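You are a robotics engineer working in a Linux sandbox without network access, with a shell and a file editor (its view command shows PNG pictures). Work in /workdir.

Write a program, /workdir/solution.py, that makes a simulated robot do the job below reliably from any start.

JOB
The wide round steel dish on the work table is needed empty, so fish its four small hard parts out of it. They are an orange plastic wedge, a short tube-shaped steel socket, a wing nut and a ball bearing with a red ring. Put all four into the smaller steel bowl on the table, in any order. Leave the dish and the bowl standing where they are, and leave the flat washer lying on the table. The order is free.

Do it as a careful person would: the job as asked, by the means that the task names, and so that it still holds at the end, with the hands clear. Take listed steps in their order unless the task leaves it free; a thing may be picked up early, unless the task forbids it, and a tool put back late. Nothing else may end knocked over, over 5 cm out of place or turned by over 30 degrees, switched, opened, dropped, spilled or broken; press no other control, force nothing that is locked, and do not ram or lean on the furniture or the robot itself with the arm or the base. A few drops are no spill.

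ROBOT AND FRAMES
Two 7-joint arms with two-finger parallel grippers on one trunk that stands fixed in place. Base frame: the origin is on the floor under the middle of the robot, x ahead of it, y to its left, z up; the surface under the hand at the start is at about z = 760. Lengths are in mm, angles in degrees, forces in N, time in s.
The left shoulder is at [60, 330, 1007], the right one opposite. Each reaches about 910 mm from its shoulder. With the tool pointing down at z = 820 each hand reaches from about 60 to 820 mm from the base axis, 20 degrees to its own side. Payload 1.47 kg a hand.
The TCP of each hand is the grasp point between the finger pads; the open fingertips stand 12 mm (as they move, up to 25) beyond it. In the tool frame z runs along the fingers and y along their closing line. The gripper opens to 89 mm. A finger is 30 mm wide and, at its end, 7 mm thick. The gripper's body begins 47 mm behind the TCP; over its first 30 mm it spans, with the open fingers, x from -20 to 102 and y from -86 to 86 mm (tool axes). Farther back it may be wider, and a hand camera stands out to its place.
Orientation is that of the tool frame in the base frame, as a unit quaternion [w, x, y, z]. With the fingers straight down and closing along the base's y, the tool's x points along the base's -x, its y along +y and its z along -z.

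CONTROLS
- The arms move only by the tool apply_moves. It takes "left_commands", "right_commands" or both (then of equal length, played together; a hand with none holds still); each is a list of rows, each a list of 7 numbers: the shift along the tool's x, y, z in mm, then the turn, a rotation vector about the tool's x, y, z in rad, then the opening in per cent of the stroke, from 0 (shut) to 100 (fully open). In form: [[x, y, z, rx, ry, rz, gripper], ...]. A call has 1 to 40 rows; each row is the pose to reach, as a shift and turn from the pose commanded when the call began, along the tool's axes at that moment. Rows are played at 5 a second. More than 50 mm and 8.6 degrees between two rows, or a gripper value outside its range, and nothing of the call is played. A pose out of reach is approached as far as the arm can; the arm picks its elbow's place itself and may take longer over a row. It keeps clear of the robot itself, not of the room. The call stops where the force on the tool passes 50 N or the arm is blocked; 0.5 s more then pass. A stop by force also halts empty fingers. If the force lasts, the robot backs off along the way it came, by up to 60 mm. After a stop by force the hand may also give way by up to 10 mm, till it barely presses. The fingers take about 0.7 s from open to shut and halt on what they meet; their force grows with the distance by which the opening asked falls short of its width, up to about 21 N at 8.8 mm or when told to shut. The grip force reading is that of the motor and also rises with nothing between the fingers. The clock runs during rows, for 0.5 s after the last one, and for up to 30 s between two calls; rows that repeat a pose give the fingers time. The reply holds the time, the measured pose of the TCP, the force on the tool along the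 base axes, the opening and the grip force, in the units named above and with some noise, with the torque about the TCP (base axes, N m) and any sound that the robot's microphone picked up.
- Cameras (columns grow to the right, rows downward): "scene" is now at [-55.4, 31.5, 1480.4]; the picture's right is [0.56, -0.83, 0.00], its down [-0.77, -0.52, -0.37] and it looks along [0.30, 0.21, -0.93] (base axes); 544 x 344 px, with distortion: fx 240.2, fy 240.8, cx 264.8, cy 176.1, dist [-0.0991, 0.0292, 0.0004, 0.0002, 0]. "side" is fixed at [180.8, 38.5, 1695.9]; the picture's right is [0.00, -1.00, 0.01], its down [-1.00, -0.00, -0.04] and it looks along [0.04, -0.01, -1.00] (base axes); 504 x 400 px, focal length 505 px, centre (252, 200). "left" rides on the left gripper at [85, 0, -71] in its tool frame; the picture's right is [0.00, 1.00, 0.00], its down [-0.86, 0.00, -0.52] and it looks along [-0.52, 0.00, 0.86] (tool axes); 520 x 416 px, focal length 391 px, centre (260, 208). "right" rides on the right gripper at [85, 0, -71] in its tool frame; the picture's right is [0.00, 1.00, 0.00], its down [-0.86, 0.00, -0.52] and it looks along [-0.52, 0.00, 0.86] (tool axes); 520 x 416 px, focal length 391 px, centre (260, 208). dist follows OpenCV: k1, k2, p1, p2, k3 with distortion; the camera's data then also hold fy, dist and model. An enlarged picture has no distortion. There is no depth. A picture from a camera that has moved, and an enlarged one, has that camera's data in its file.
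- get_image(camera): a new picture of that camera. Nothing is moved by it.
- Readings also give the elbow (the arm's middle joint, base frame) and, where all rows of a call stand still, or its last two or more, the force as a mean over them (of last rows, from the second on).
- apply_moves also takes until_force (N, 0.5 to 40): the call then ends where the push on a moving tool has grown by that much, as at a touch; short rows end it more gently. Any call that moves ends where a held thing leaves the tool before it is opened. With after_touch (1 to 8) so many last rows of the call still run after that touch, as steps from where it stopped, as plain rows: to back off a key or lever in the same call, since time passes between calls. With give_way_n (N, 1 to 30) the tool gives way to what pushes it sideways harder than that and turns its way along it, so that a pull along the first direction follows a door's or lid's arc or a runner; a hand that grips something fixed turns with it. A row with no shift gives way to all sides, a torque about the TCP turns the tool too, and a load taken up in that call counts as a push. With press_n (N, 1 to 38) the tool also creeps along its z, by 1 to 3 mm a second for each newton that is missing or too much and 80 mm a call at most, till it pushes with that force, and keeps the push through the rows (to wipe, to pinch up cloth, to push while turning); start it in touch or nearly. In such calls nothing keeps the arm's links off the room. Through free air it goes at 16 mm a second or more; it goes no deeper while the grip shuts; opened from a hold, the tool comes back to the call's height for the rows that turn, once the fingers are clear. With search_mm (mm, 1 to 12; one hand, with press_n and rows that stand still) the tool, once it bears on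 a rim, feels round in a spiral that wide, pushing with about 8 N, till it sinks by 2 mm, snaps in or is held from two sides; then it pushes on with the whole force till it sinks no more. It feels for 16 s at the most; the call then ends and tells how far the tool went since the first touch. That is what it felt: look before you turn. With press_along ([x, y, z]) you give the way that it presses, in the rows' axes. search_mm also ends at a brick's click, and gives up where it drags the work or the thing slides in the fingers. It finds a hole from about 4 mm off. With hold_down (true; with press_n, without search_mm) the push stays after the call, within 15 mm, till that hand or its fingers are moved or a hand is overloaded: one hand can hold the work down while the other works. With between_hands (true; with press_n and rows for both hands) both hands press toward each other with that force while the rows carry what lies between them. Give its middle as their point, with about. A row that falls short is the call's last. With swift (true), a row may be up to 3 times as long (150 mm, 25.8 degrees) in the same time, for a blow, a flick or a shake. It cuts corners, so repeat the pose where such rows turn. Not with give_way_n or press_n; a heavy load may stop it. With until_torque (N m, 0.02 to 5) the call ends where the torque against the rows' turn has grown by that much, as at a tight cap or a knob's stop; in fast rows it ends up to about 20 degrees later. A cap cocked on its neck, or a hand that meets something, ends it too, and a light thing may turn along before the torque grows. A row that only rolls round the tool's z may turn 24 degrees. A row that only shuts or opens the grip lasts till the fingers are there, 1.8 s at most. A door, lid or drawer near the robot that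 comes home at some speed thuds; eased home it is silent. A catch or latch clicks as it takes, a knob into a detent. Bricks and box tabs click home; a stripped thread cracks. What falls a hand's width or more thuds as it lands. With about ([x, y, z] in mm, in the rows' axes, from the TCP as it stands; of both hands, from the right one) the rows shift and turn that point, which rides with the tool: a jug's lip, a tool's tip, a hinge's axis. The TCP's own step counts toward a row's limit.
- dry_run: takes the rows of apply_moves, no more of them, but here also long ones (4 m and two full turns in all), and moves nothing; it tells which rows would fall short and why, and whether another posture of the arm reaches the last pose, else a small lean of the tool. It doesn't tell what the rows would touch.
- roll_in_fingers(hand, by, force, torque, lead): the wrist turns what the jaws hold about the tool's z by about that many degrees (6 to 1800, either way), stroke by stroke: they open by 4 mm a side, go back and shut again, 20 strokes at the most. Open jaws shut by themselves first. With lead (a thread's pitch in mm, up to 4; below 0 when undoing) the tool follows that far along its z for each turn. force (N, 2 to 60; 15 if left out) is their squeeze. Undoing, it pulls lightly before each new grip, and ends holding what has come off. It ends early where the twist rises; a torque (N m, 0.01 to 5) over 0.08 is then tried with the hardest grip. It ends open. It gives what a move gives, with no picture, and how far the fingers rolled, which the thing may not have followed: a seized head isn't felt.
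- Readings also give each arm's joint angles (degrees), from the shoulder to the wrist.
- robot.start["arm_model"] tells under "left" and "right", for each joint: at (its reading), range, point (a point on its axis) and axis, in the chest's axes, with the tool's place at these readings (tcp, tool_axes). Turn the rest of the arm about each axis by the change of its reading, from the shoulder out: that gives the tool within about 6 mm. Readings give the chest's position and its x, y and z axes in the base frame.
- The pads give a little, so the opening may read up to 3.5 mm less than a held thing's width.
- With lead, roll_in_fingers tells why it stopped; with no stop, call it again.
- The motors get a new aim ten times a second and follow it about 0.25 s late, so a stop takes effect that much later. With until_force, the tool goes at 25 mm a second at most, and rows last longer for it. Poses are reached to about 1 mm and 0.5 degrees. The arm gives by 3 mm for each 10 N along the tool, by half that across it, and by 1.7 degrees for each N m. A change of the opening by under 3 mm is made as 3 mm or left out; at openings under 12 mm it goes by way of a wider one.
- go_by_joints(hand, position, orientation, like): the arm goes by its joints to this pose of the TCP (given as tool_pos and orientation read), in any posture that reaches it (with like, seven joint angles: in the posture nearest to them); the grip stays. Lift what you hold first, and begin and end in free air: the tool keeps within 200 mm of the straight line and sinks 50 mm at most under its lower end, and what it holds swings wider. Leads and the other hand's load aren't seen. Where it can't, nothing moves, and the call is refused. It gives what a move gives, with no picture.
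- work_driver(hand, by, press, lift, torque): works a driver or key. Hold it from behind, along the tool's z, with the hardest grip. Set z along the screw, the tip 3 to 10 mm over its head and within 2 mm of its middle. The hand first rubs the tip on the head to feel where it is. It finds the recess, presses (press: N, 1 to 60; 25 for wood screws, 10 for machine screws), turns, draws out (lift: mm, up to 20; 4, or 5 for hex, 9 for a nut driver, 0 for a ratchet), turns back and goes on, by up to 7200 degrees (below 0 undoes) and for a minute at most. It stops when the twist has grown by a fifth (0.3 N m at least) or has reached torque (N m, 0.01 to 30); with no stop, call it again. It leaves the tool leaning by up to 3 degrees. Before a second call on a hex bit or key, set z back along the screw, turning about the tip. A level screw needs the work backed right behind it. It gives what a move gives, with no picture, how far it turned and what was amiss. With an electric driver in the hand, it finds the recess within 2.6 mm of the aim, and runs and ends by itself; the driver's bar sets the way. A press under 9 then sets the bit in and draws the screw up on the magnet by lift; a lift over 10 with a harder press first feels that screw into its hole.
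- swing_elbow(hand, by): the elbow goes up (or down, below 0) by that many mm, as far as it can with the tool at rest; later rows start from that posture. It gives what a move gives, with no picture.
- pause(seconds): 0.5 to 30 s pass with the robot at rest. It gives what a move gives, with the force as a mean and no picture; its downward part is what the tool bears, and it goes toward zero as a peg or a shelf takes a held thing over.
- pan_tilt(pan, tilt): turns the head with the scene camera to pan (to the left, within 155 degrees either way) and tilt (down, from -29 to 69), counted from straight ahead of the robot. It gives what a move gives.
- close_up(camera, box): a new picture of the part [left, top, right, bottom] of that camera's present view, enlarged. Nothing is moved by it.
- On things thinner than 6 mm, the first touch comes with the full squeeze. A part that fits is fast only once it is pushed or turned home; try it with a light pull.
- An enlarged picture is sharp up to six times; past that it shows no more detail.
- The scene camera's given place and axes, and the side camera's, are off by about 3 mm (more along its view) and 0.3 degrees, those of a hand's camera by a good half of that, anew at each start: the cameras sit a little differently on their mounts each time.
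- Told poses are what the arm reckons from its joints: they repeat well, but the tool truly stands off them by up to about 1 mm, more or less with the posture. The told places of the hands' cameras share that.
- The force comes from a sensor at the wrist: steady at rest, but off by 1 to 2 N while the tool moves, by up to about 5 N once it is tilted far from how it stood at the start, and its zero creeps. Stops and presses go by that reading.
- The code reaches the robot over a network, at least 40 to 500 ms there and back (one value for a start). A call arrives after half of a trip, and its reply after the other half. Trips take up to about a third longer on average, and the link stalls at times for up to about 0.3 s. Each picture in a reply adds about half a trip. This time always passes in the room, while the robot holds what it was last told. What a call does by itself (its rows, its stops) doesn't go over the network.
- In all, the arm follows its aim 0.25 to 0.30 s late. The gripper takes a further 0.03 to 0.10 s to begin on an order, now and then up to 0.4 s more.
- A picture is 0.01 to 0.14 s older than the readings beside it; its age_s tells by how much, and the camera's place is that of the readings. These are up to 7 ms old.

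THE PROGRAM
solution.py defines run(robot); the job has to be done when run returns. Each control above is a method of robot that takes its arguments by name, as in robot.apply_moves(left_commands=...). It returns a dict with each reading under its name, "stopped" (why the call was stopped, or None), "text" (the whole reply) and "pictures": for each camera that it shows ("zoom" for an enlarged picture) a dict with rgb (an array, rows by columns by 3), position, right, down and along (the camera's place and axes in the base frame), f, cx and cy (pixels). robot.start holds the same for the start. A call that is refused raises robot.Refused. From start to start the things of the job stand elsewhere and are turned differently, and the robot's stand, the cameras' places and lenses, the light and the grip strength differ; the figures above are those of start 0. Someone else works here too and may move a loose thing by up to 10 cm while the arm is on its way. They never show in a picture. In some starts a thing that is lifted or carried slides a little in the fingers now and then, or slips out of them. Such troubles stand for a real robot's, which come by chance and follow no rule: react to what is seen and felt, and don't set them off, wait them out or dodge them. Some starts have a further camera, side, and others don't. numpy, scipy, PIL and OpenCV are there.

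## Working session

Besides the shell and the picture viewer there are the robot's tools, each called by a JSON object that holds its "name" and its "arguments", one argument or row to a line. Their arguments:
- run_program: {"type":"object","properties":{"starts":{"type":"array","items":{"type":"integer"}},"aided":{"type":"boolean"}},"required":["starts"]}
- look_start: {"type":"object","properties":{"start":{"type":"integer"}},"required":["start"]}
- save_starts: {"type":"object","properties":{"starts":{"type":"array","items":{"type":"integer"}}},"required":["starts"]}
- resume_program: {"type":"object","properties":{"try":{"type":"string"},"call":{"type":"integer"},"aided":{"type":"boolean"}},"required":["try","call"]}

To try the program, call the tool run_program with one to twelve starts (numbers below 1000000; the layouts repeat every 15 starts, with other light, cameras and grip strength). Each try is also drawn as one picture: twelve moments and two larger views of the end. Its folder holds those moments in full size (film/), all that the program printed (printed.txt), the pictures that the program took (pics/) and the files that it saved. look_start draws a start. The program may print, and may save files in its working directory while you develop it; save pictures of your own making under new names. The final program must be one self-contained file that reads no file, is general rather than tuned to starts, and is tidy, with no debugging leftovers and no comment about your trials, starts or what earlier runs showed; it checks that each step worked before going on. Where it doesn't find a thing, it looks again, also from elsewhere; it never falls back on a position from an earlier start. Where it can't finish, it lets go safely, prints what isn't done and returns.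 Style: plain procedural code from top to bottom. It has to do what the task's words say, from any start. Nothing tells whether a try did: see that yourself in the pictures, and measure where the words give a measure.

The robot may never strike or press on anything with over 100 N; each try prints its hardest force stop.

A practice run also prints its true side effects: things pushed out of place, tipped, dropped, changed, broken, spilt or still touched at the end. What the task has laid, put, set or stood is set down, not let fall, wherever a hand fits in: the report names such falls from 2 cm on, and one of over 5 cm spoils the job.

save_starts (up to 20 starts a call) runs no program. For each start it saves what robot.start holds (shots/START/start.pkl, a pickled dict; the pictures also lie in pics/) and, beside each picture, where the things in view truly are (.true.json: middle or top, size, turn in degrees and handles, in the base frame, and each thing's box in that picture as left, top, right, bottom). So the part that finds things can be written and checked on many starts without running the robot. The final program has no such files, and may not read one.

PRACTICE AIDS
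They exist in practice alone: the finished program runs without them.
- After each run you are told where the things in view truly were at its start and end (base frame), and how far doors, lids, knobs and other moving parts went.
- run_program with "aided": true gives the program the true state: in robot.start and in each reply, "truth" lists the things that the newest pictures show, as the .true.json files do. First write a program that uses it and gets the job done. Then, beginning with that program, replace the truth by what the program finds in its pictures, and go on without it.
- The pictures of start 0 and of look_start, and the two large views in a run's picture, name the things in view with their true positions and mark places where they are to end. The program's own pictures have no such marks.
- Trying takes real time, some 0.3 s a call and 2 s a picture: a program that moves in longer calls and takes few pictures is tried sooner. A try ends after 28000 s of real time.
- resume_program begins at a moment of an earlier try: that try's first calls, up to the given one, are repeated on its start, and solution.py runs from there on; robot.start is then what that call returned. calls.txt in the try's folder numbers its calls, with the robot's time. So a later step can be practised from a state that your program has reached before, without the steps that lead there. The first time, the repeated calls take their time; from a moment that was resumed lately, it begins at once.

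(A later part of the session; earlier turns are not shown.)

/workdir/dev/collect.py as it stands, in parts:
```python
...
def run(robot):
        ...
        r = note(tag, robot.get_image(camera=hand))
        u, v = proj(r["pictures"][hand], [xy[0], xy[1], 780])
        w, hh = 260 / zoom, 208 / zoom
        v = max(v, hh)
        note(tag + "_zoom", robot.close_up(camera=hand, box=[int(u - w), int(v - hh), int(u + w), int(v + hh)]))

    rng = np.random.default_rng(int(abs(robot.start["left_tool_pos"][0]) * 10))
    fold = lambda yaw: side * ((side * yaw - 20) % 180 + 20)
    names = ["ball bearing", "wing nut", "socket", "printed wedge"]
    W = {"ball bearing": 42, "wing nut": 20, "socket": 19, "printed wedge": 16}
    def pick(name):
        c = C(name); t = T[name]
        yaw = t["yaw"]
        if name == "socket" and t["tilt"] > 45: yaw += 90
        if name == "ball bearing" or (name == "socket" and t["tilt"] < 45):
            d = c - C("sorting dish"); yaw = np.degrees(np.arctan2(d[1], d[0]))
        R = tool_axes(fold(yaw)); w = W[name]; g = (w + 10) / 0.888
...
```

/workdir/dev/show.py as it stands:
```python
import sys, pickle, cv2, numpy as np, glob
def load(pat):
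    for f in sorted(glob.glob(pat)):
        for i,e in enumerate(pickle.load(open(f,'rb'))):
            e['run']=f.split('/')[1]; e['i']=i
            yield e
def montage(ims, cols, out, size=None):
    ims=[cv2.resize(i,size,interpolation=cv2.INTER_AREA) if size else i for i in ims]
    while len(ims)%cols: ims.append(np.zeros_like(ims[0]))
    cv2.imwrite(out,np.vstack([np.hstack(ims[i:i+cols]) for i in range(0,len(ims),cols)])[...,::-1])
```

View /workdir/view/g.png

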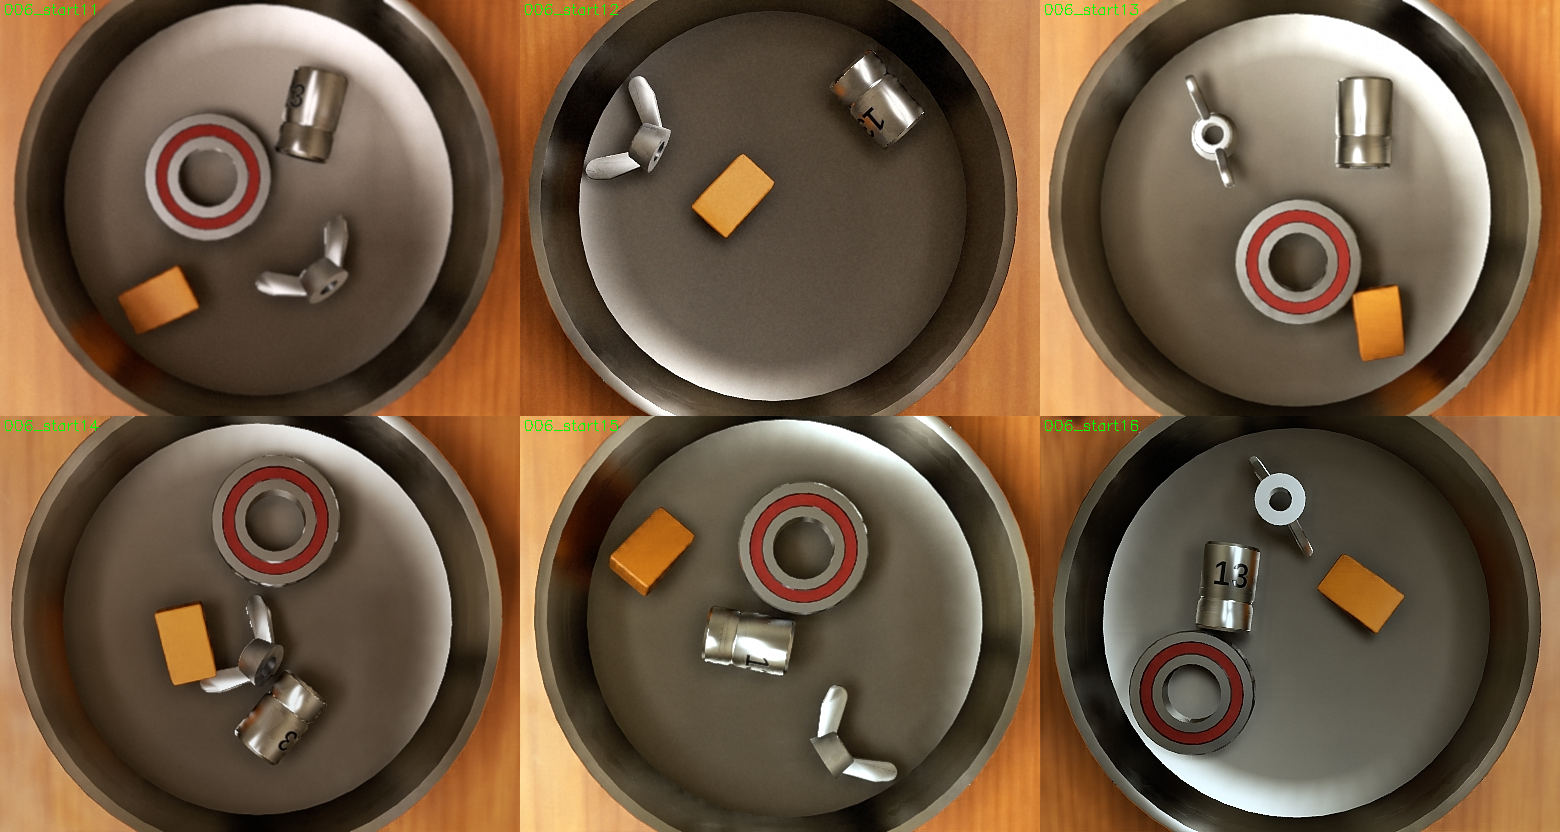

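View /workdir/view/g2.png

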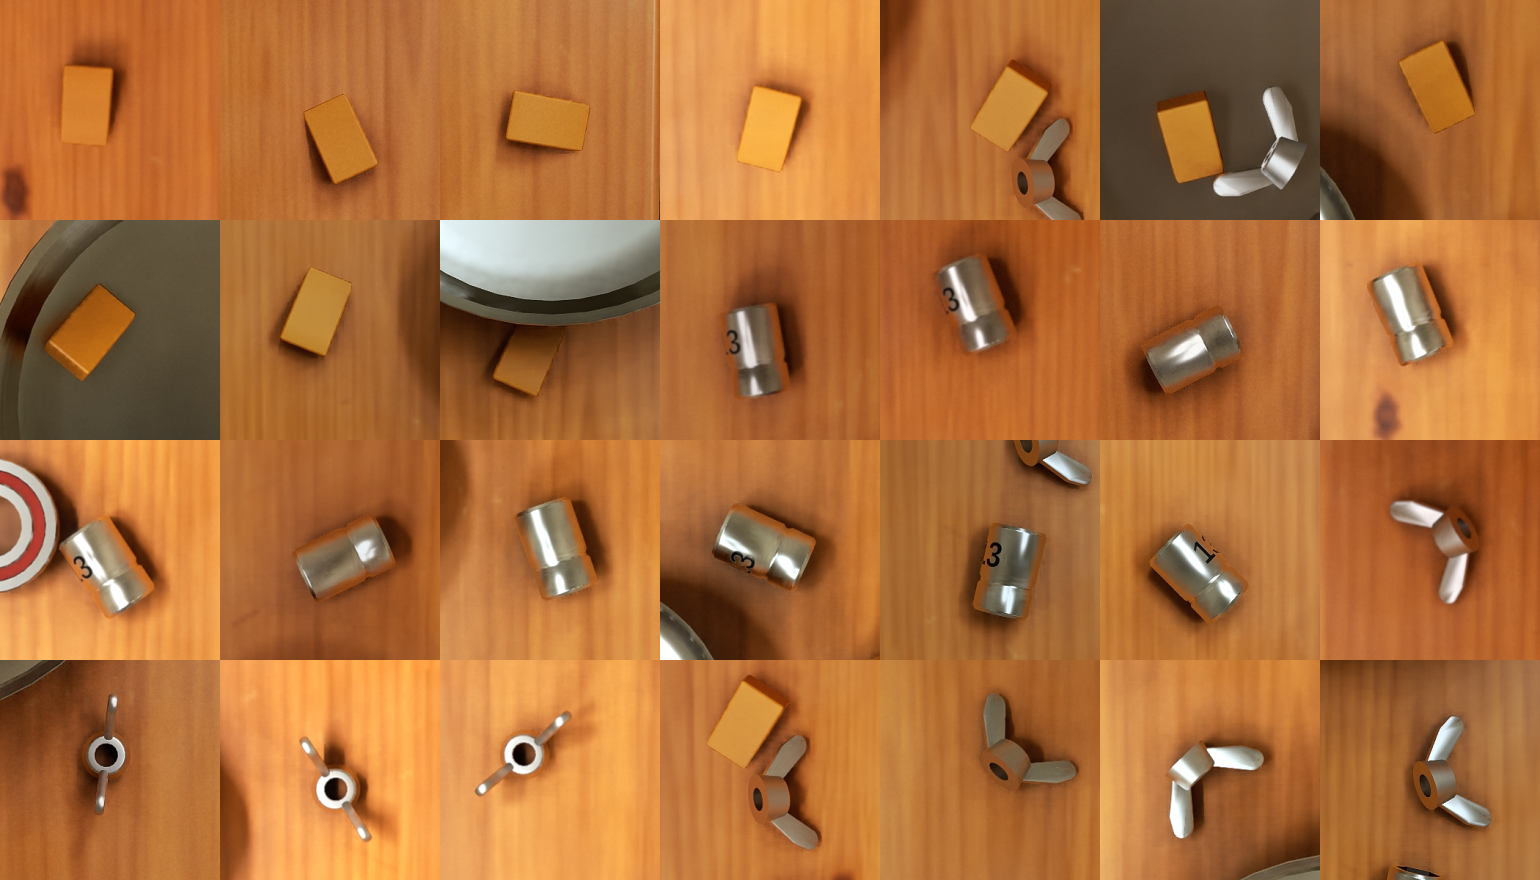

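```bash
cd /workdir; cat > dev/vis.py <<'E'
import cv2
import numpy as np

TABLE = 760.0
DISH = {"name": "dish", "radius": 75.0, "rim": TABLE + 43, "floor": TABLE + 11, "inner": 64.0}
BOWL = {"name": "bowl", "radius": 47.0, "rim": TABLE + 35, "floor": TABLE + 11, "inner": 37.5}


def project(pic, points):
    """Pixel columns and rows of base-frame points."""
    d = np.asarray(points, float) - pic["position"]
    depth = np.maximum(d @ pic["along"], 1.0)
    x, y = d @ pic["right"] / depth, d @ pic["down"] / depth
    if pic.get("dist") is not None:
        k1, k2, p1, p2, k3 = pic["dist"]
        r2 = np.minimum(x * x + y * y, 4.0)
        gain = 1 + r2 * (k1 + r2 * (k2 + r2 * k3))
        x, y = (x * gain + 2 * p1 * x * y + p2 * (r2 + 2 * x * x),
                y * gain + 2 * p2 * x * y + p1 * (r2 + 2 * y * y))
    return pic["cx"] + pic["f"] * x, pic["cy"] + pic.get("fy", pic["f"]) * y


def sample(pic, xy, z):
    """Colours at a 2-D array of points on the level z, and which of them are in view."""
    u, v = project(pic, np.dstack([xy, np.full(xy.shape[:2], z)]))
    rows, cols = pic["rgb"].shape[:2]
    colour = cv2.remap(pic["rgb"].astype(np.float32), np.float32(u - 0.5), np.float32(v - 0.5),
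                       cv2.INTER_LINEAR, borderMode=cv2.BORDER_REPLICATE)
    return colour, (u > 1) & (u < cols - 1) & (v > 1) & (v < rows - 1)


def grid(middle, half, cell):
    """Square array of (x, y) points; columns run along x and rows along y."""
    steps = np.arange(-round(half / cell), round(half / cell) + 1) * cell
    return np.dstack(np.meshgrid(middle[0] + steps, middle[1] + steps))


def woodness(colour, seen):
    """1 on the orange table top, 0 on grey steel."""
    warmth = colour[..., 0] - colour[..., 2]
    level = max(np.percentile(warmth[seen], 85), 30.0)
    return np.clip((warmth / level - 0.3) / 0.3, 0, 1)


def rim_candidates(pic, vessel, middle, half):
    """Likely centres of a round steel vessel of known size on the wood, the best first."""
    cell = 2.0
    xy = grid(middle, half + vessel["radius"] + 12, cell)
    colour, seen = sample(pic, xy, vessel["rim"])
    if seen.sum() < 100:
        return []
    wood = np.where(seen, woodness(colour, seen), 0.5).astype(np.float32)
    offsets = grid((0, 0), vessel["radius"] + 10, cell)
    r = np.linalg.norm(offsets, axis=2) - vessel["radius"]
    sector = (np.arctan2(offsets[..., 1], offsets[..., 0]) * 6 / np.pi // 1) % 12
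    score = np.zeros_like(wood)
    for k in range(12):
        outer, inner = [np.float32(band & (sector == k)) for band in ((r > 2) & (r < 9), (r < -2) & (r > -12))]
        step = cv2.filter2D(wood, -1, outer / outer.sum() - inner / inner.sum())
        score += np.clip(step, 0, 1) / 12
    score[np.abs(xy - middle).max(axis=2) > half] = 0
    peaks = (score == cv2.dilate(score, np.ones((25, 25)))) & (score > 0.3)
    order = np.argsort(-score[peaks])[:3]
    return [(xy[peaks][i], score[peaks][i]) for i in order]


def fit_rim(pic, vessel, centre):
    """Centre of the rim from its steel-to-wood edge, and the share of the rim that agrees."""
    angles = np.radians(np.arange(0, 360, 3))
    rays = np.column_stack([np.cos(angles), np.sin(angles)])
    radii = vessel["radius"] + np.arange(-8, 8.01, 0.25)
    colour, seen = sample(pic, centre + rays[:, None] * radii[None, :, None], vessel["rim"])
    warmth = cv2.GaussianBlur(colour[..., 0] - colour[..., 2], (0, 0), 2.0, sigmaY=0.01)
    slope = np.gradient(warmth, axis=1)
    found = seen.all(axis=1) & (warmth[:, -8] - warmth[:, 8] > 15)
    if found.sum() < 20:
        return centre, 0.0, 0
    edge = radii[slope.argmax(axis=1)][found]
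    basis = np.column_stack([rays[found], np.ones(found.sum())])
    fit = np.array([0, 0, vessel["radius"]])
    for tolerance in (4, 3, 2, 1.5, 1, 1, 0.7):
        weight = 1 / (1 + ((edge - basis @ fit) / tolerance) ** 4)
        fit = np.linalg.lstsq(np.vstack([basis * weight[:, None], [0, 0, 0.7]]),
                              np.append(edge * weight, 0.7 * vessel["radius"]), rcond=None)[0]
    return centre + fit[:2], np.sum(np.abs(edge - basis @ fit) < 1.2) / len(angles), fit[2]
E
cat > dev/t_rim.py <<'E'
import sys; sys.path.insert(0,'dev')
from show import *; from vis import *; import json, collections, time
N={'dish':'sorting dish','bowl':'magnetic parts bowl'}
for n in range(20):
    s=pickle.load(open(f'shots/{n}/start.pkl','rb')); T={}
    for f in glob.glob(f'shots/{n}/pics/*.true.json'):
        for t in json.load(open(f))['things']: T[t['name']]=t
    T.setdefault('sorting dish',dict(centre=np.add(T['wing nut']['centre'],[28,-26,0])))
    print(n,end=' ')
    for V in (DISH,BOWL):
        c=rim_candidates(s['pictures']['scene'],V,np.array([400,0]),550)
        print(V['name'],[(int(np.linalg.norm(p-T[N[V['name']]]['centre'][:2])),round(float(q),2)) for p,q in c],end=' ')
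    print()
R=collections.defaultdict(list)
for e in load('runs/005*/log.pkl'):
    for tag,V in (('dish',DISH),('hover',DISH),('bowl',BOWL),('carry',BOWL)):
        if e['tag']==tag:
            pic=e['pictures'][e['hand']]; t=np.array(e['truth'][N[V['name']]]['centre'][:2])
            if np.linalg.norm(np.array(e['state'][e['hand']+'_tool_pos'][:2])-t)>70: continue
            c=rim_candidates(pic,V,t+[3,5],120)
            if not c: R[e['run'],tag].append(None); continue
            p,q,r=fit_rim(pic,V,c[0][0]); p,q,r=fit_rim(pic,V,p)
            d=p-t; ex=pic['right'][:2]; ey=np.array([ex[1],-ex[0]])
            R[e['run'],tag].append('(%.1f %.1f|%.2f %.2f %.1f)'%(d@ex,d@ey,c[0][1],q,r))
for k,v in R.items(): print(k[0][9:],k[1],*v[:4])
E
python3 dev/t_rim.py
```

```text
0 dish [(6, 0.89), (328, 0.45), (382, 0.32)] bowl [(4, 0.93), (671, 0.46), (636, 0.43)] 
1 dish [(1, 0.92), (208, 0.43), (377, 0.34)] bowl [(1, 0.93), (361, 0.41), (196, 0.4)] 
2 dish [(2, 0.88), (172, 0.41), (308, 0.33)] bowl [(1, 0.93), (524, 0.49), (266, 0.39)] 
3 dish [(4, 0.91), (313, 0.37), (449, 0.32)] bowl [(3, 0.88), (557, 0.44), (195, 0.39)] 
4 dish [(4, 0.88), (249, 0.38), (416, 0.35)] bowl [(5, 0.91), (474, 0.45), (227, 0.4)] 
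5 dish [(3, 0.9), (206, 0.42), (351, 0.34)] bowl [(3, 0.86), (478, 0.41), (544, 0.41)] 
6 dish [(7, 0.91), (167, 0.41), (315, 0.34)] bowl [(8, 0.91), (348, 0.4), (383, 0.4)] 
7 dish [(4, 0.96), (162, 0.37), (296, 0.33)] bowl [(4, 0.98), (622, 0.5), (415, 0.39)] 
8 dish [(12, 0.88), (173, 0.42), (302, 0.34)] bowl [(13, 0.91), (430, 0.47), (245, 0.39)] 
9 dish [(8, 0.92), (168, 0.41), (298, 0.33)] bowl [(7, 0.94), (458, 0.5), (303, 0.41)] 
10 dish [(5, 0.96), (429, 0.43), (636, 0.33)] bowl [(6, 0.95), (447, 0.51), (151, 0.4)] 
11 dish [(3, 0.87), (167, 0.44), (310, 0.35)] bowl [(5, 0.92), (516, 0.41), (431, 0.4)] 
12 dish [(8, 0.95), (446, 0.37), (317, 0.36)] bowl [(8, 0.96), (677, 0.46), (230, 0.4)] 
13 dish [(4, 0.91), (179, 0.38), (445, 0.33)] bowl [(5, 0.9), (430, 0.46), (685, 0.39)] 
14 dish [(4, 0.96), (306, 0.4), (561, 0.32)] bowl [(3, 0.96), (611, 0.44), (277, 0.4)] 
15 dish [(6, 0.86), (340, 0.43), (489, 0.37)] bowl [(6, 0.89), (652, 0.43), (276, 0.39)] 
16 dish [(2, 0.91), (208, 0.41), (379, 0.33)] bowl [(3, 0.89), (532, 0.42), (192, 0.39)] 
17 dish [(4, 0.87), (170, 0.41), (193, 0.33)] bowl [(2, 0.89), (525, 0.44), (270, 0.4)] 
18 dish [(6, 0.93), (321, 0.41), (498, 0.35)] bowl [(8, 0.92), (556, 0.43), (183, 0.39)] 
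19 dish [(4, 0.92), (253, 0.41), (464, 0.38)] bowl [(3, 0.94), (487, 0.53), (380, 0.41)] 
10 dish (2.1 -0.9|0.99 1.00 74.6) (2.2 -0.9|0.99 1.00 74.6) (1.9 -1.1|0.99 1.00 74.6) (2.1 -0.9|0.99 1.00 74.6)
10 hover (1.8 -1.6|0.45 0.32 74.3) (2.0 -1.9|0.44 0.38 74.5) (2.1 -1.5|0.51 0.35 74.3) (2.0 -1.2|0.64 0.63 74.6)
10 carry (2.1 -1.2|0.78 0.70 46.6) (1.4 -2.9|0.82 0.81 46.5) (1.4 -2.1|0.80 0.77 46.7) (2.5 -1.0|0.84 0.82 46.7)
10 bowl (2.8 -0.7|0.99 0.96 46.9)
2 dish (2.1 0.4|0.95 1.00 73.7) (2.2 0.2|0.95 1.00 73.7) (2.0 0.2|0.95 1.00 73.7) (2.4 0.3|0.95 1.00 73.7)
2 hover (1.9 -1.7|0.44 0.58 72.9) (1.2 -1.3|0.58 0.51 72.9) (1.6 0.2|0.38 0.28 72.9) (1.6 -0.4|0.39 0.40 73.0)
2 carry (1.9 -0.7|0.72 0.69 45.6) (2.0 -1.2|0.76 0.82 45.5) (1.7 -0.7|0.76 0.76 45.6) (1.4 -0.8|0.76 0.82 45.5)
2 bowl (1.7 -0.1|0.99 0.97 46.1)
4 dish (0.4 -2.7|0.99 1.00 74.2) (0.3 -2.9|0.99 1.00 74.1) (0.4 -3.0|0.99 1.00 74.2) (0.2 -3.0|0.99 1.00 74.1)
4 hover (0.2 -2.3|0.41 0.30 73.0) (0.8 -4.2|0.43 0.38 73.3) (1.3 -6.0|0.57 0.56 73.1) (0.7 -5.0|0.66 0.52 73.4)
4 carry (0.9 -4.5|0.78 0.80 45.9) (0.4 -3.7|0.82 0.81 45.9) (0.7 -3.5|0.81 0.75 46.0) (1.6 -4.5|0.83 0.83 45.8)
4 bowl (0.8 -3.0|0.98 0.89 46.6)
5 dish (0.3 0.2|0.96 1.00 74.7) (-0.2 0.3|0.96 1.00 74.7) (0.2 0.2|0.95 1.00 74.7) (0.3 0.2|0.95 1.00 74.7)
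5 hover (-0.6 -0.3|0.48 0.49 75.0) (-0.2 0.3|0.55 0.42 75.2) (0.3 0.8|0.47 0.35 74.8) (0.3 -0.3|0.42 0.37 75.1)
5 carry (-0.5 -0.5|0.65 0.74 46.8) (-1.0 -0.5|0.74 0.77 46.8) (-1.2 -0.4|0.73 0.73 46.8) (-0.2 -0.3|0.72 0.78 46.9)
5 bowl (0.0 -0.3|0.99 0.91 46.8)
6 dish (-2.8 1.7|0.97 1.00 75.5) (-2.8 1.5|0.97 1.00 75.5) (-3.0 1.6|0.97 1.00 75.5) (-2.7 1.6|0.97 1.00 75.5)
6 hover (-2.2 3.7|0.47 0.51 76.8) (-2.4 2.9|0.65 0.45 76.6) (-2.6 0.6|0.43 0.33 76.2) (-2.0 1.5|0.44 0.40 76.7)
6 carry (-2.2 2.7|0.64 0.64 48.1) (-1.6 2.6|0.70 0.74 47.8) (-2.1 1.9|0.72 0.70 47.7) (-2.2 2.4|0.70 0.75 48.0)
6 bowl (-2.6 1.5|0.99 0.94 47.3)
7 dish (-0.5 1.5|0.97 1.00 73.9) (-0.6 1.4|0.97 1.00 74.0) (-0.3 1.7|0.96 1.00 74.0) (-0.3 1.4|0.97 1.00 73.9)
7 hover (0.6 -0.0|0.45 0.59 73.3) (-0.9 -0.1|0.59 0.51 73.4) (-1.1 0.5|0.41 0.28 73.5) (-0.7 -0.6|0.70 0.67 73.5)
7 carry (-0.0 0.6|0.63 0.73 45.9) (1.2 0.6|0.66 0.67 46.0) (0.6 0.1|0.65 0.66 46.0) (-0.4 0.4|0.62 0.72 45.9)
7 bowl (-0.2 0.5|0.99 0.99 46.4)
8 dish (-0.3 -1.1|0.98 1.00 74.6) (-0.3 -0.8|0.98 1.00 74.6) (-0.3 -1.1|0.98 1.00 74.6) (-0.2 -1.1|0.98 1.00 74.6)
8 hover (-0.0 -1.7|0.45 0.53 74.1) (-0.7 -1.3|0.60 0.50 74.0) (-0.9 -1.2|0.41 0.31 74.1) (-0.9 -1.1|0.41 0.39 73.9)
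8 carry (-0.3 -1.4|0.68 0.67 46.3) (-0.1 -1.9|0.72 0.77 46.4) (-0.3 -1.7|0.67 0.62 46.4) (-0.6 -1.8|0.72 0.78 46.3)
8 bowl (-0.5 -1.5|0.97 0.93 46.8)
9 dish (-0.4 0.3|0.97 1.00 74.0) (-0.1 0.1|0.97 1.00 74.1) (-0.2 0.3|0.97 1.00 74.1) (0.2 0.6|0.98 1.00 74.2)
9 hover (-1.2 -0.8|0.44 0.54 73.8) (-1.1 -0.8|0.61 0.50 74.0) (0.3 -0.2|0.43 0.31 73.6) (-0.4 -0.7|0.42 0.38 73.8)
9 carry (-0.8 -1.0|0.64 0.79 46.2) (-1.8 0.1|0.72 0.80 46.1) (-1.5 -0.1|0.67 0.74 46.2) (-0.4 -0.9|0.71 0.83 46.0)
9 bowl (-0.3 -0.1|0.98 0.91 46.4)
```

```bash
cd /workdir
cat > dev/t_edge.py <<'E'
import sys; sys.path.insert(0,'dev')
from show import *; from vis import *
ims=[]
def emap(pic,c,z,half):
    xy=grid(c,half,0.4); col,seen=sample(pic,xy,z)
    g=np.log(col+25)
    band=cv2.GaussianBlur(g,(0,0),1.0)-cv2.GaussianBlur(g,(0,0),4.0)
    gx=cv2.Sobel(band,-1,1,0)/8; gy=cv2.Sobel(band,-1,0,1)/8
    m=np.sqrt((gx**2+gy**2).mean(2))
    print('%.4f'%np.median(m),end=' ')
    return col,m
seen=set()
for e in load('runs/00[56]*/log.pkl'):
    if e['tag']=='dish_zoom' and e['run'] not in seen and e['run'] in('005_start10','005_start2','005_start6','005_start9','006_start11','006_start14','006_start12','006_start16'):
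        seen.add(e['run'])
        col,m=emap(e['pictures']['zoom'],e['truth']['sorting dish']['centre'],779,70)
        ims.append(np.uint8(np.clip(m/0.03*255,0,255))[...,None].repeat(3,2))
    if e['tag'] in('part:printed wedge_zoom','part:wing nut_zoom') and e['run'] in ('006_start11','006_start14') and (e['run'],e['tag']) not in seen:
        seen.add((e['run'],e['tag']))
        col,m=emap(e['pictures']['zoom'],e['truth'][e['tag'][5:-5]]['centre'],768,70)
        ims.append(np.uint8(np.clip(m/0.03*255,0,255))[...,None].repeat(3,2))
montage(ims,4,'view/g.png')
E
python3 dev/t_edge.py
```

```text
0.0111 0.0074 0.0087 0.0083 0.0050 0.0058 0.0085 0.0085 0.0064 0.0060 0.0067 0.0069 
```

View /workdir/view/g.png

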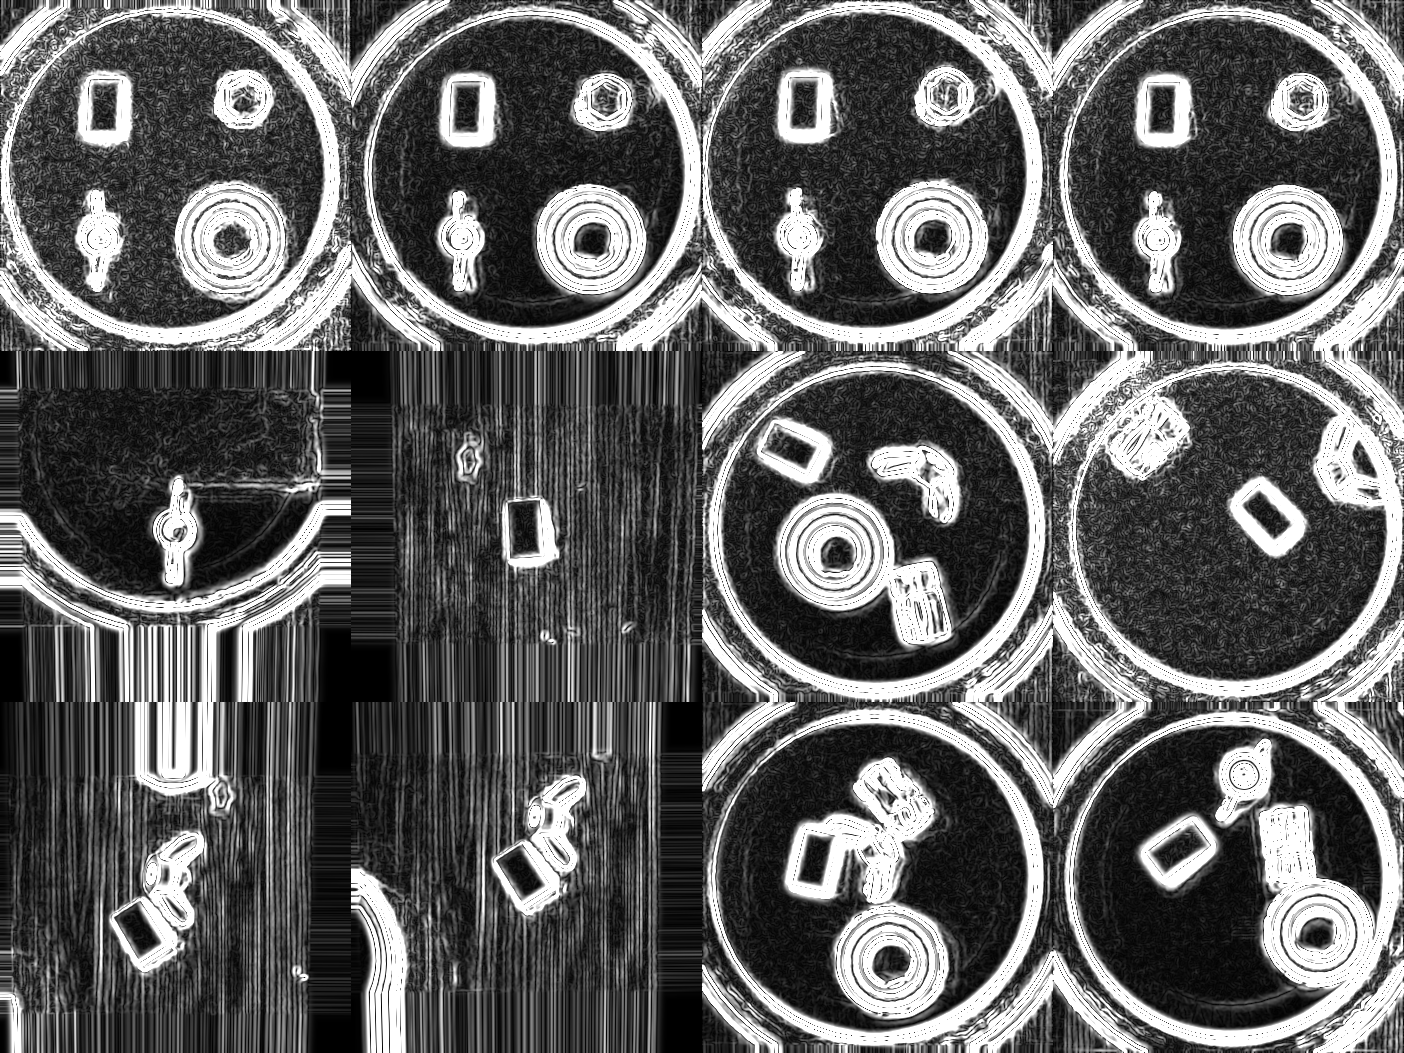

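```bash
cd /workdir
cat > dev/t_shape.py <<'E'
import sys; sys.path.insert(0,'dev')
from show import *; from vis import *
ims=[]; cnt={}
for e in load('runs/00[56]*/log.pkl'):
    if not e['tag'].endswith('zoom'): continue
    if e['tag'].startswith('part'): names=[e['tag'][5:-5]]
    elif e['run']=='005_start10' and e['i']<3: names=['socket','ball bearing']
    else: continue
    for n in names:
        t=e['truth'][n]; key=(n,t['tilt'])
        cnt[key]=cnt.get(key,0)+1
        if cnt[key]>(2 if key==('wing nut',114) else 1): continue
        if key==('ball bearing',0) and 0: continue
        a=np.radians(t['yaw']); Rm=np.array([[np.cos(a),-np.sin(a)],[np.sin(a),np.cos(a)]])
        xy=grid((0,0),24,0.125)@Rm.T+t['centre'][:2]
        z=t['centre'][2]+(14 if key==('socket',0) else 6 if 'bear' in n else 0)
        col,_=sample(e['pictures']['zoom'],xy,z); im=np.uint8(col)
        for k in range(-20,21,5):
            for j in range(-20,21,5): cv2.circle(im,(192+k*8,192+j*8),1,(0,255,0) if k or j else (255,0,0),-1)
        cv2.putText(im,str(key),(3,14),0,0.5,(0,255,255),1); ims.append(im)
print(cnt)
montage(ims,4,'view/g.png')
E
python3 dev/t_shape.py
```

```text
{('socket', 0): 1, ('ball bearing', 0): 13, ('wing nut', 0): 5, ('socket', 90): 18, ('printed wedge', 0): 9, ('wing nut', 114): 7, ('wing nut', 90): 5, ('printed wedge', 156): 3, ('wing nut', 180): 1}
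```

View /workdir/view/g.png

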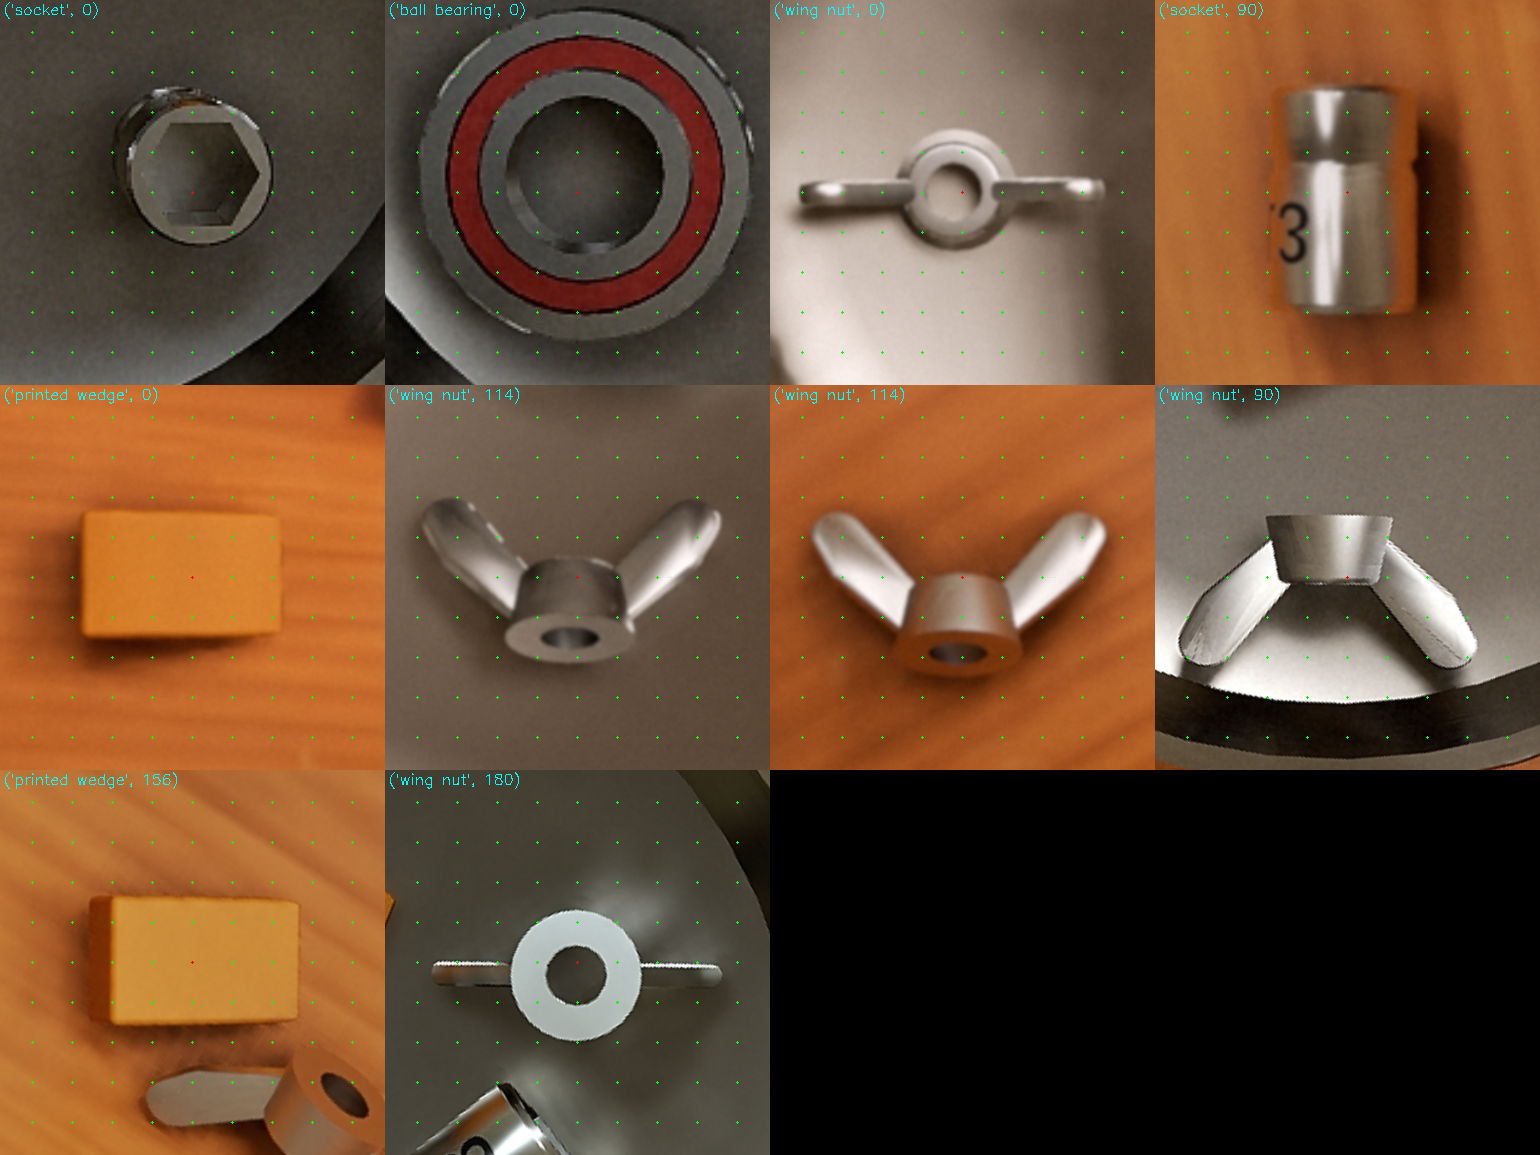

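```bash
cd /workdir; ls; ls dev runs; cat dev/motion.py dev/vis.py dev/show.py
```

```text
dev
mont.py
pics
runs
shots
solution.py
start0
summ.py
view
dev:
aided2.py
collect.py
grid.py
motion.py
show.py
t_edge.py
t_rim.py
t_shape.py
vis.py

runs:
002_start0
003_start0
004_start0
004_start1
004_start2
004_start3
005_start10
005_start2
005_start4
005_start5
005_start6
005_start7
005_start8
005_start9
006_start11
006_start12
006_start13
006_start14
006_start15
006_start16
import numpy as np, cv2, pickle
from scipy.spatial.transform import Rotation as Rot

DOWN = np.diag([-1.0, 1.0, -1.0])

def pose(state, hand):
    w, x, y, z = state[hand + "_orientation"]
    return np.array(state[hand + "_tool_pos"], float), Rot.from_quat([x, y, z, w]).as_matrix()

def tool_axes(yaw, pitch=0.0):
    return Rot.from_euler("z", yaw, degrees=True).as_matrix() @ Rot.from_euler("y", pitch, degrees=True).as_matrix() @ DOWN

def move(robot, state, hand, p, R, grip, step=40.0, hold=0, **kw):
    p0, R0 = pose(state, hand)
    d = R0.T @ (np.array(p, float) - p0)
    r = Rot.from_matrix(R0.T @ R).as_rotvec()
    n = int(max(1, np.ceil(np.linalg.norm(d) / step), np.ceil(np.degrees(np.linalg.norm(r)) / 8.0)))
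    rows = [[*map(float, d * k / n), *map(float, r * k / n), float(grip)] for k in range(1, n + 1)]
    rows += [rows[-1]] * hold
    return robot.apply_moves(**{hand + "_commands": rows}, **kw)
import cv2
import numpy as np

TABLE = 760.0
DISH = {"name": "dish", "radius": 75.0, "rim": TABLE + 43, "floor": TABLE + 11, "inner": 64.0}
BOWL = {"name": "bowl", "radius": 47.0, "rim": TABLE + 35, "floor": TABLE + 11, "inner": 37.5}


def project(pic, points):
    """Pixel columns and rows of base-frame points."""
    d = np.asarray(points, float) - pic["position"]
    depth = np.maximum(d @ pic["along"], 1.0)
    x, y = d @ pic["right"] / depth, d @ pic["down"] / depth
    if pic.get("dist") is not None:
        k1, k2, p1, p2, k3 = pic["dist"]
        r2 = np.minimum(x * x + y * y, 4.0)
        gain = 1 + r2 * (k1 + r2 * (k2 + r2 * k3))
        x, y = (x * gain + 2 * p1 * x * y + p2 * (r2 + 2 * x * x),
                y * gain + 2 * p2 * x * y + p1 * (r2 + 2 * y * y))
    return pic["cx"] + pic["f"] * x, pic["cy"] + pic.get("fy", pic["f"]) * y


def sample(pic, xy, z):
    """Colours at a 2-D array of points on the level z, and which of them are in view."""
    u, v = project(pic, np.dstack([xy, np.full(xy.shape[:2], z)]))
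    rows, cols = pic["rgb"].shape[:2]
    colour = cv2.remap(pic["rgb"].astype(np.float32), np.float32(u - 0.5), np.float32(v - 0.5),
                       cv2.INTER_LINEAR, borderMode=cv2.BORDER_REPLICATE)
    return colour, (u > 1) & (u < cols - 1) & (v > 1) & (v < rows - 1)


def grid(middle, half, cell):
    """Square array of (x, y) points; columns run along x and rows along y."""
    steps = np.arange(-round(half / cell), round(half / cell) + 1) * cell
    return np.dstack(np.meshgrid(middle[0] + steps, middle[1] + steps))


def woodness(colour, seen):
    """1 on the orange table top, 0 on grey steel."""
    warmth = colour[..., 0] - colour[..., 2]
    level = max(np.percentile(warmth[seen], 85), 30.0)
    return np.clip((warmth / level - 0.3) / 0.3, 0, 1)


def rim_candidates(pic, vessel, middle, half):
    """Likely centres of a round steel vessel of known size on the wood, the best first."""
    cell = 2.0
    xy = grid(middle, half + vessel["radius"] + 12, cell)
    colour, seen = sample(pic, xy, vessel["rim"])
    if seen.sum() < 100:
        return []
    wood = np.where(seen, woodness(colour, seen), 0.5).astype(np.float32)
    offsets = grid((0, 0), vessel["radius"] + 10, cell)
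    r = np.linalg.norm(offsets, axis=2) - vessel["radius"]
    sector = (np.arctan2(offsets[..., 1], offsets[..., 0]) * 6 / np.pi // 1) % 12
    score = np.zeros_like(wood)
    for k in range(12):
        outer, inner = [np.float32(band & (sector == k)) for band in ((r > 2) & (r < 9), (r < -2) & (r > -12))]
        step = cv2.filter2D(wood, -1, outer / outer.sum() - inner / inner.sum())
        score += np.clip(step, 0, 1) / 12
    score[np.abs(xy - middle).max(axis=2) > half] = 0
    peaks = (score == cv2.dilate(score, np.ones((25, 25)))) & (score > 0.3)
    order = np.argsort(-score[peaks])[:3]
    return [(xy[peaks][i], score[peaks][i]) for i in order]


def fit_rim(pic, vessel, centre):
    """Centre of the rim from its steel-to-wood edge, and the share of the rim that agrees."""
    angles = np.radians(np.arange(0, 360, 3))
    rays = np.column_stack([np.cos(angles), np.sin(angles)])
    radii = vessel["radius"] + np.arange(-8, 8.01, 0.25)
    colour, seen = sample(pic, centre + rays[:, None] * radii[None, :, None], vessel["rim"])
    warmth = cv2.GaussianBlur(colour[..., 0] - colour[..., 2], (0, 0), 2.0, sigmaY=0.01)
    slope = np.gradient(warmth, axis=1)
    found = seen.all(axis=1) & (warmth[:, -8] - warmth[:, 8] > 15)
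    if found.sum() < 20:
        return centre, 0.0, 0
    edge = radii[slope.argmax(axis=1)][found]
    basis = np.column_stack([rays[found], np.ones(found.sum())])
    fit = np.array([0, 0, vessel["radius"]])
    for tolerance in (4, 3, 2, 1.5, 1, 1, 0.7):
        weight = 1 / (1 + ((edge - basis @ fit) / tolerance) ** 4)
        fit = np.linalg.lstsq(np.vstack([basis * weight[:, None], [0, 0, 0.7]]),
                              np.append(edge * weight, 0.7 * vessel["radius"]), rcond=None)[0]
    return centre + fit[:2], np.sum(np.abs(edge - basis @ fit) < 1.2) / len(angles), fit[2]
import sys, pickle, cv2, numpy as np, glob
def load(pat):
    for f in sorted(glob.glob(pat)):
        for i,e in enumerate(pickle.load(open(f,'rb'))):
            e['run']=f.split('/')[1]; e['i']=i
            yield e
def montage(ims, cols, out, size=None):
    ims=[cv2.resize(i,size,interpolation=cv2.INTER_AREA) if size else i for i in ims]
    while len(ims)%cols: ims.append(np.zeros_like(ims[0]))
    cv2.imwrite(out,np.vstack([np.hstack(ims[i:i+cols]) for i in range(0,len(ims),cols)])[...,::-1])
```

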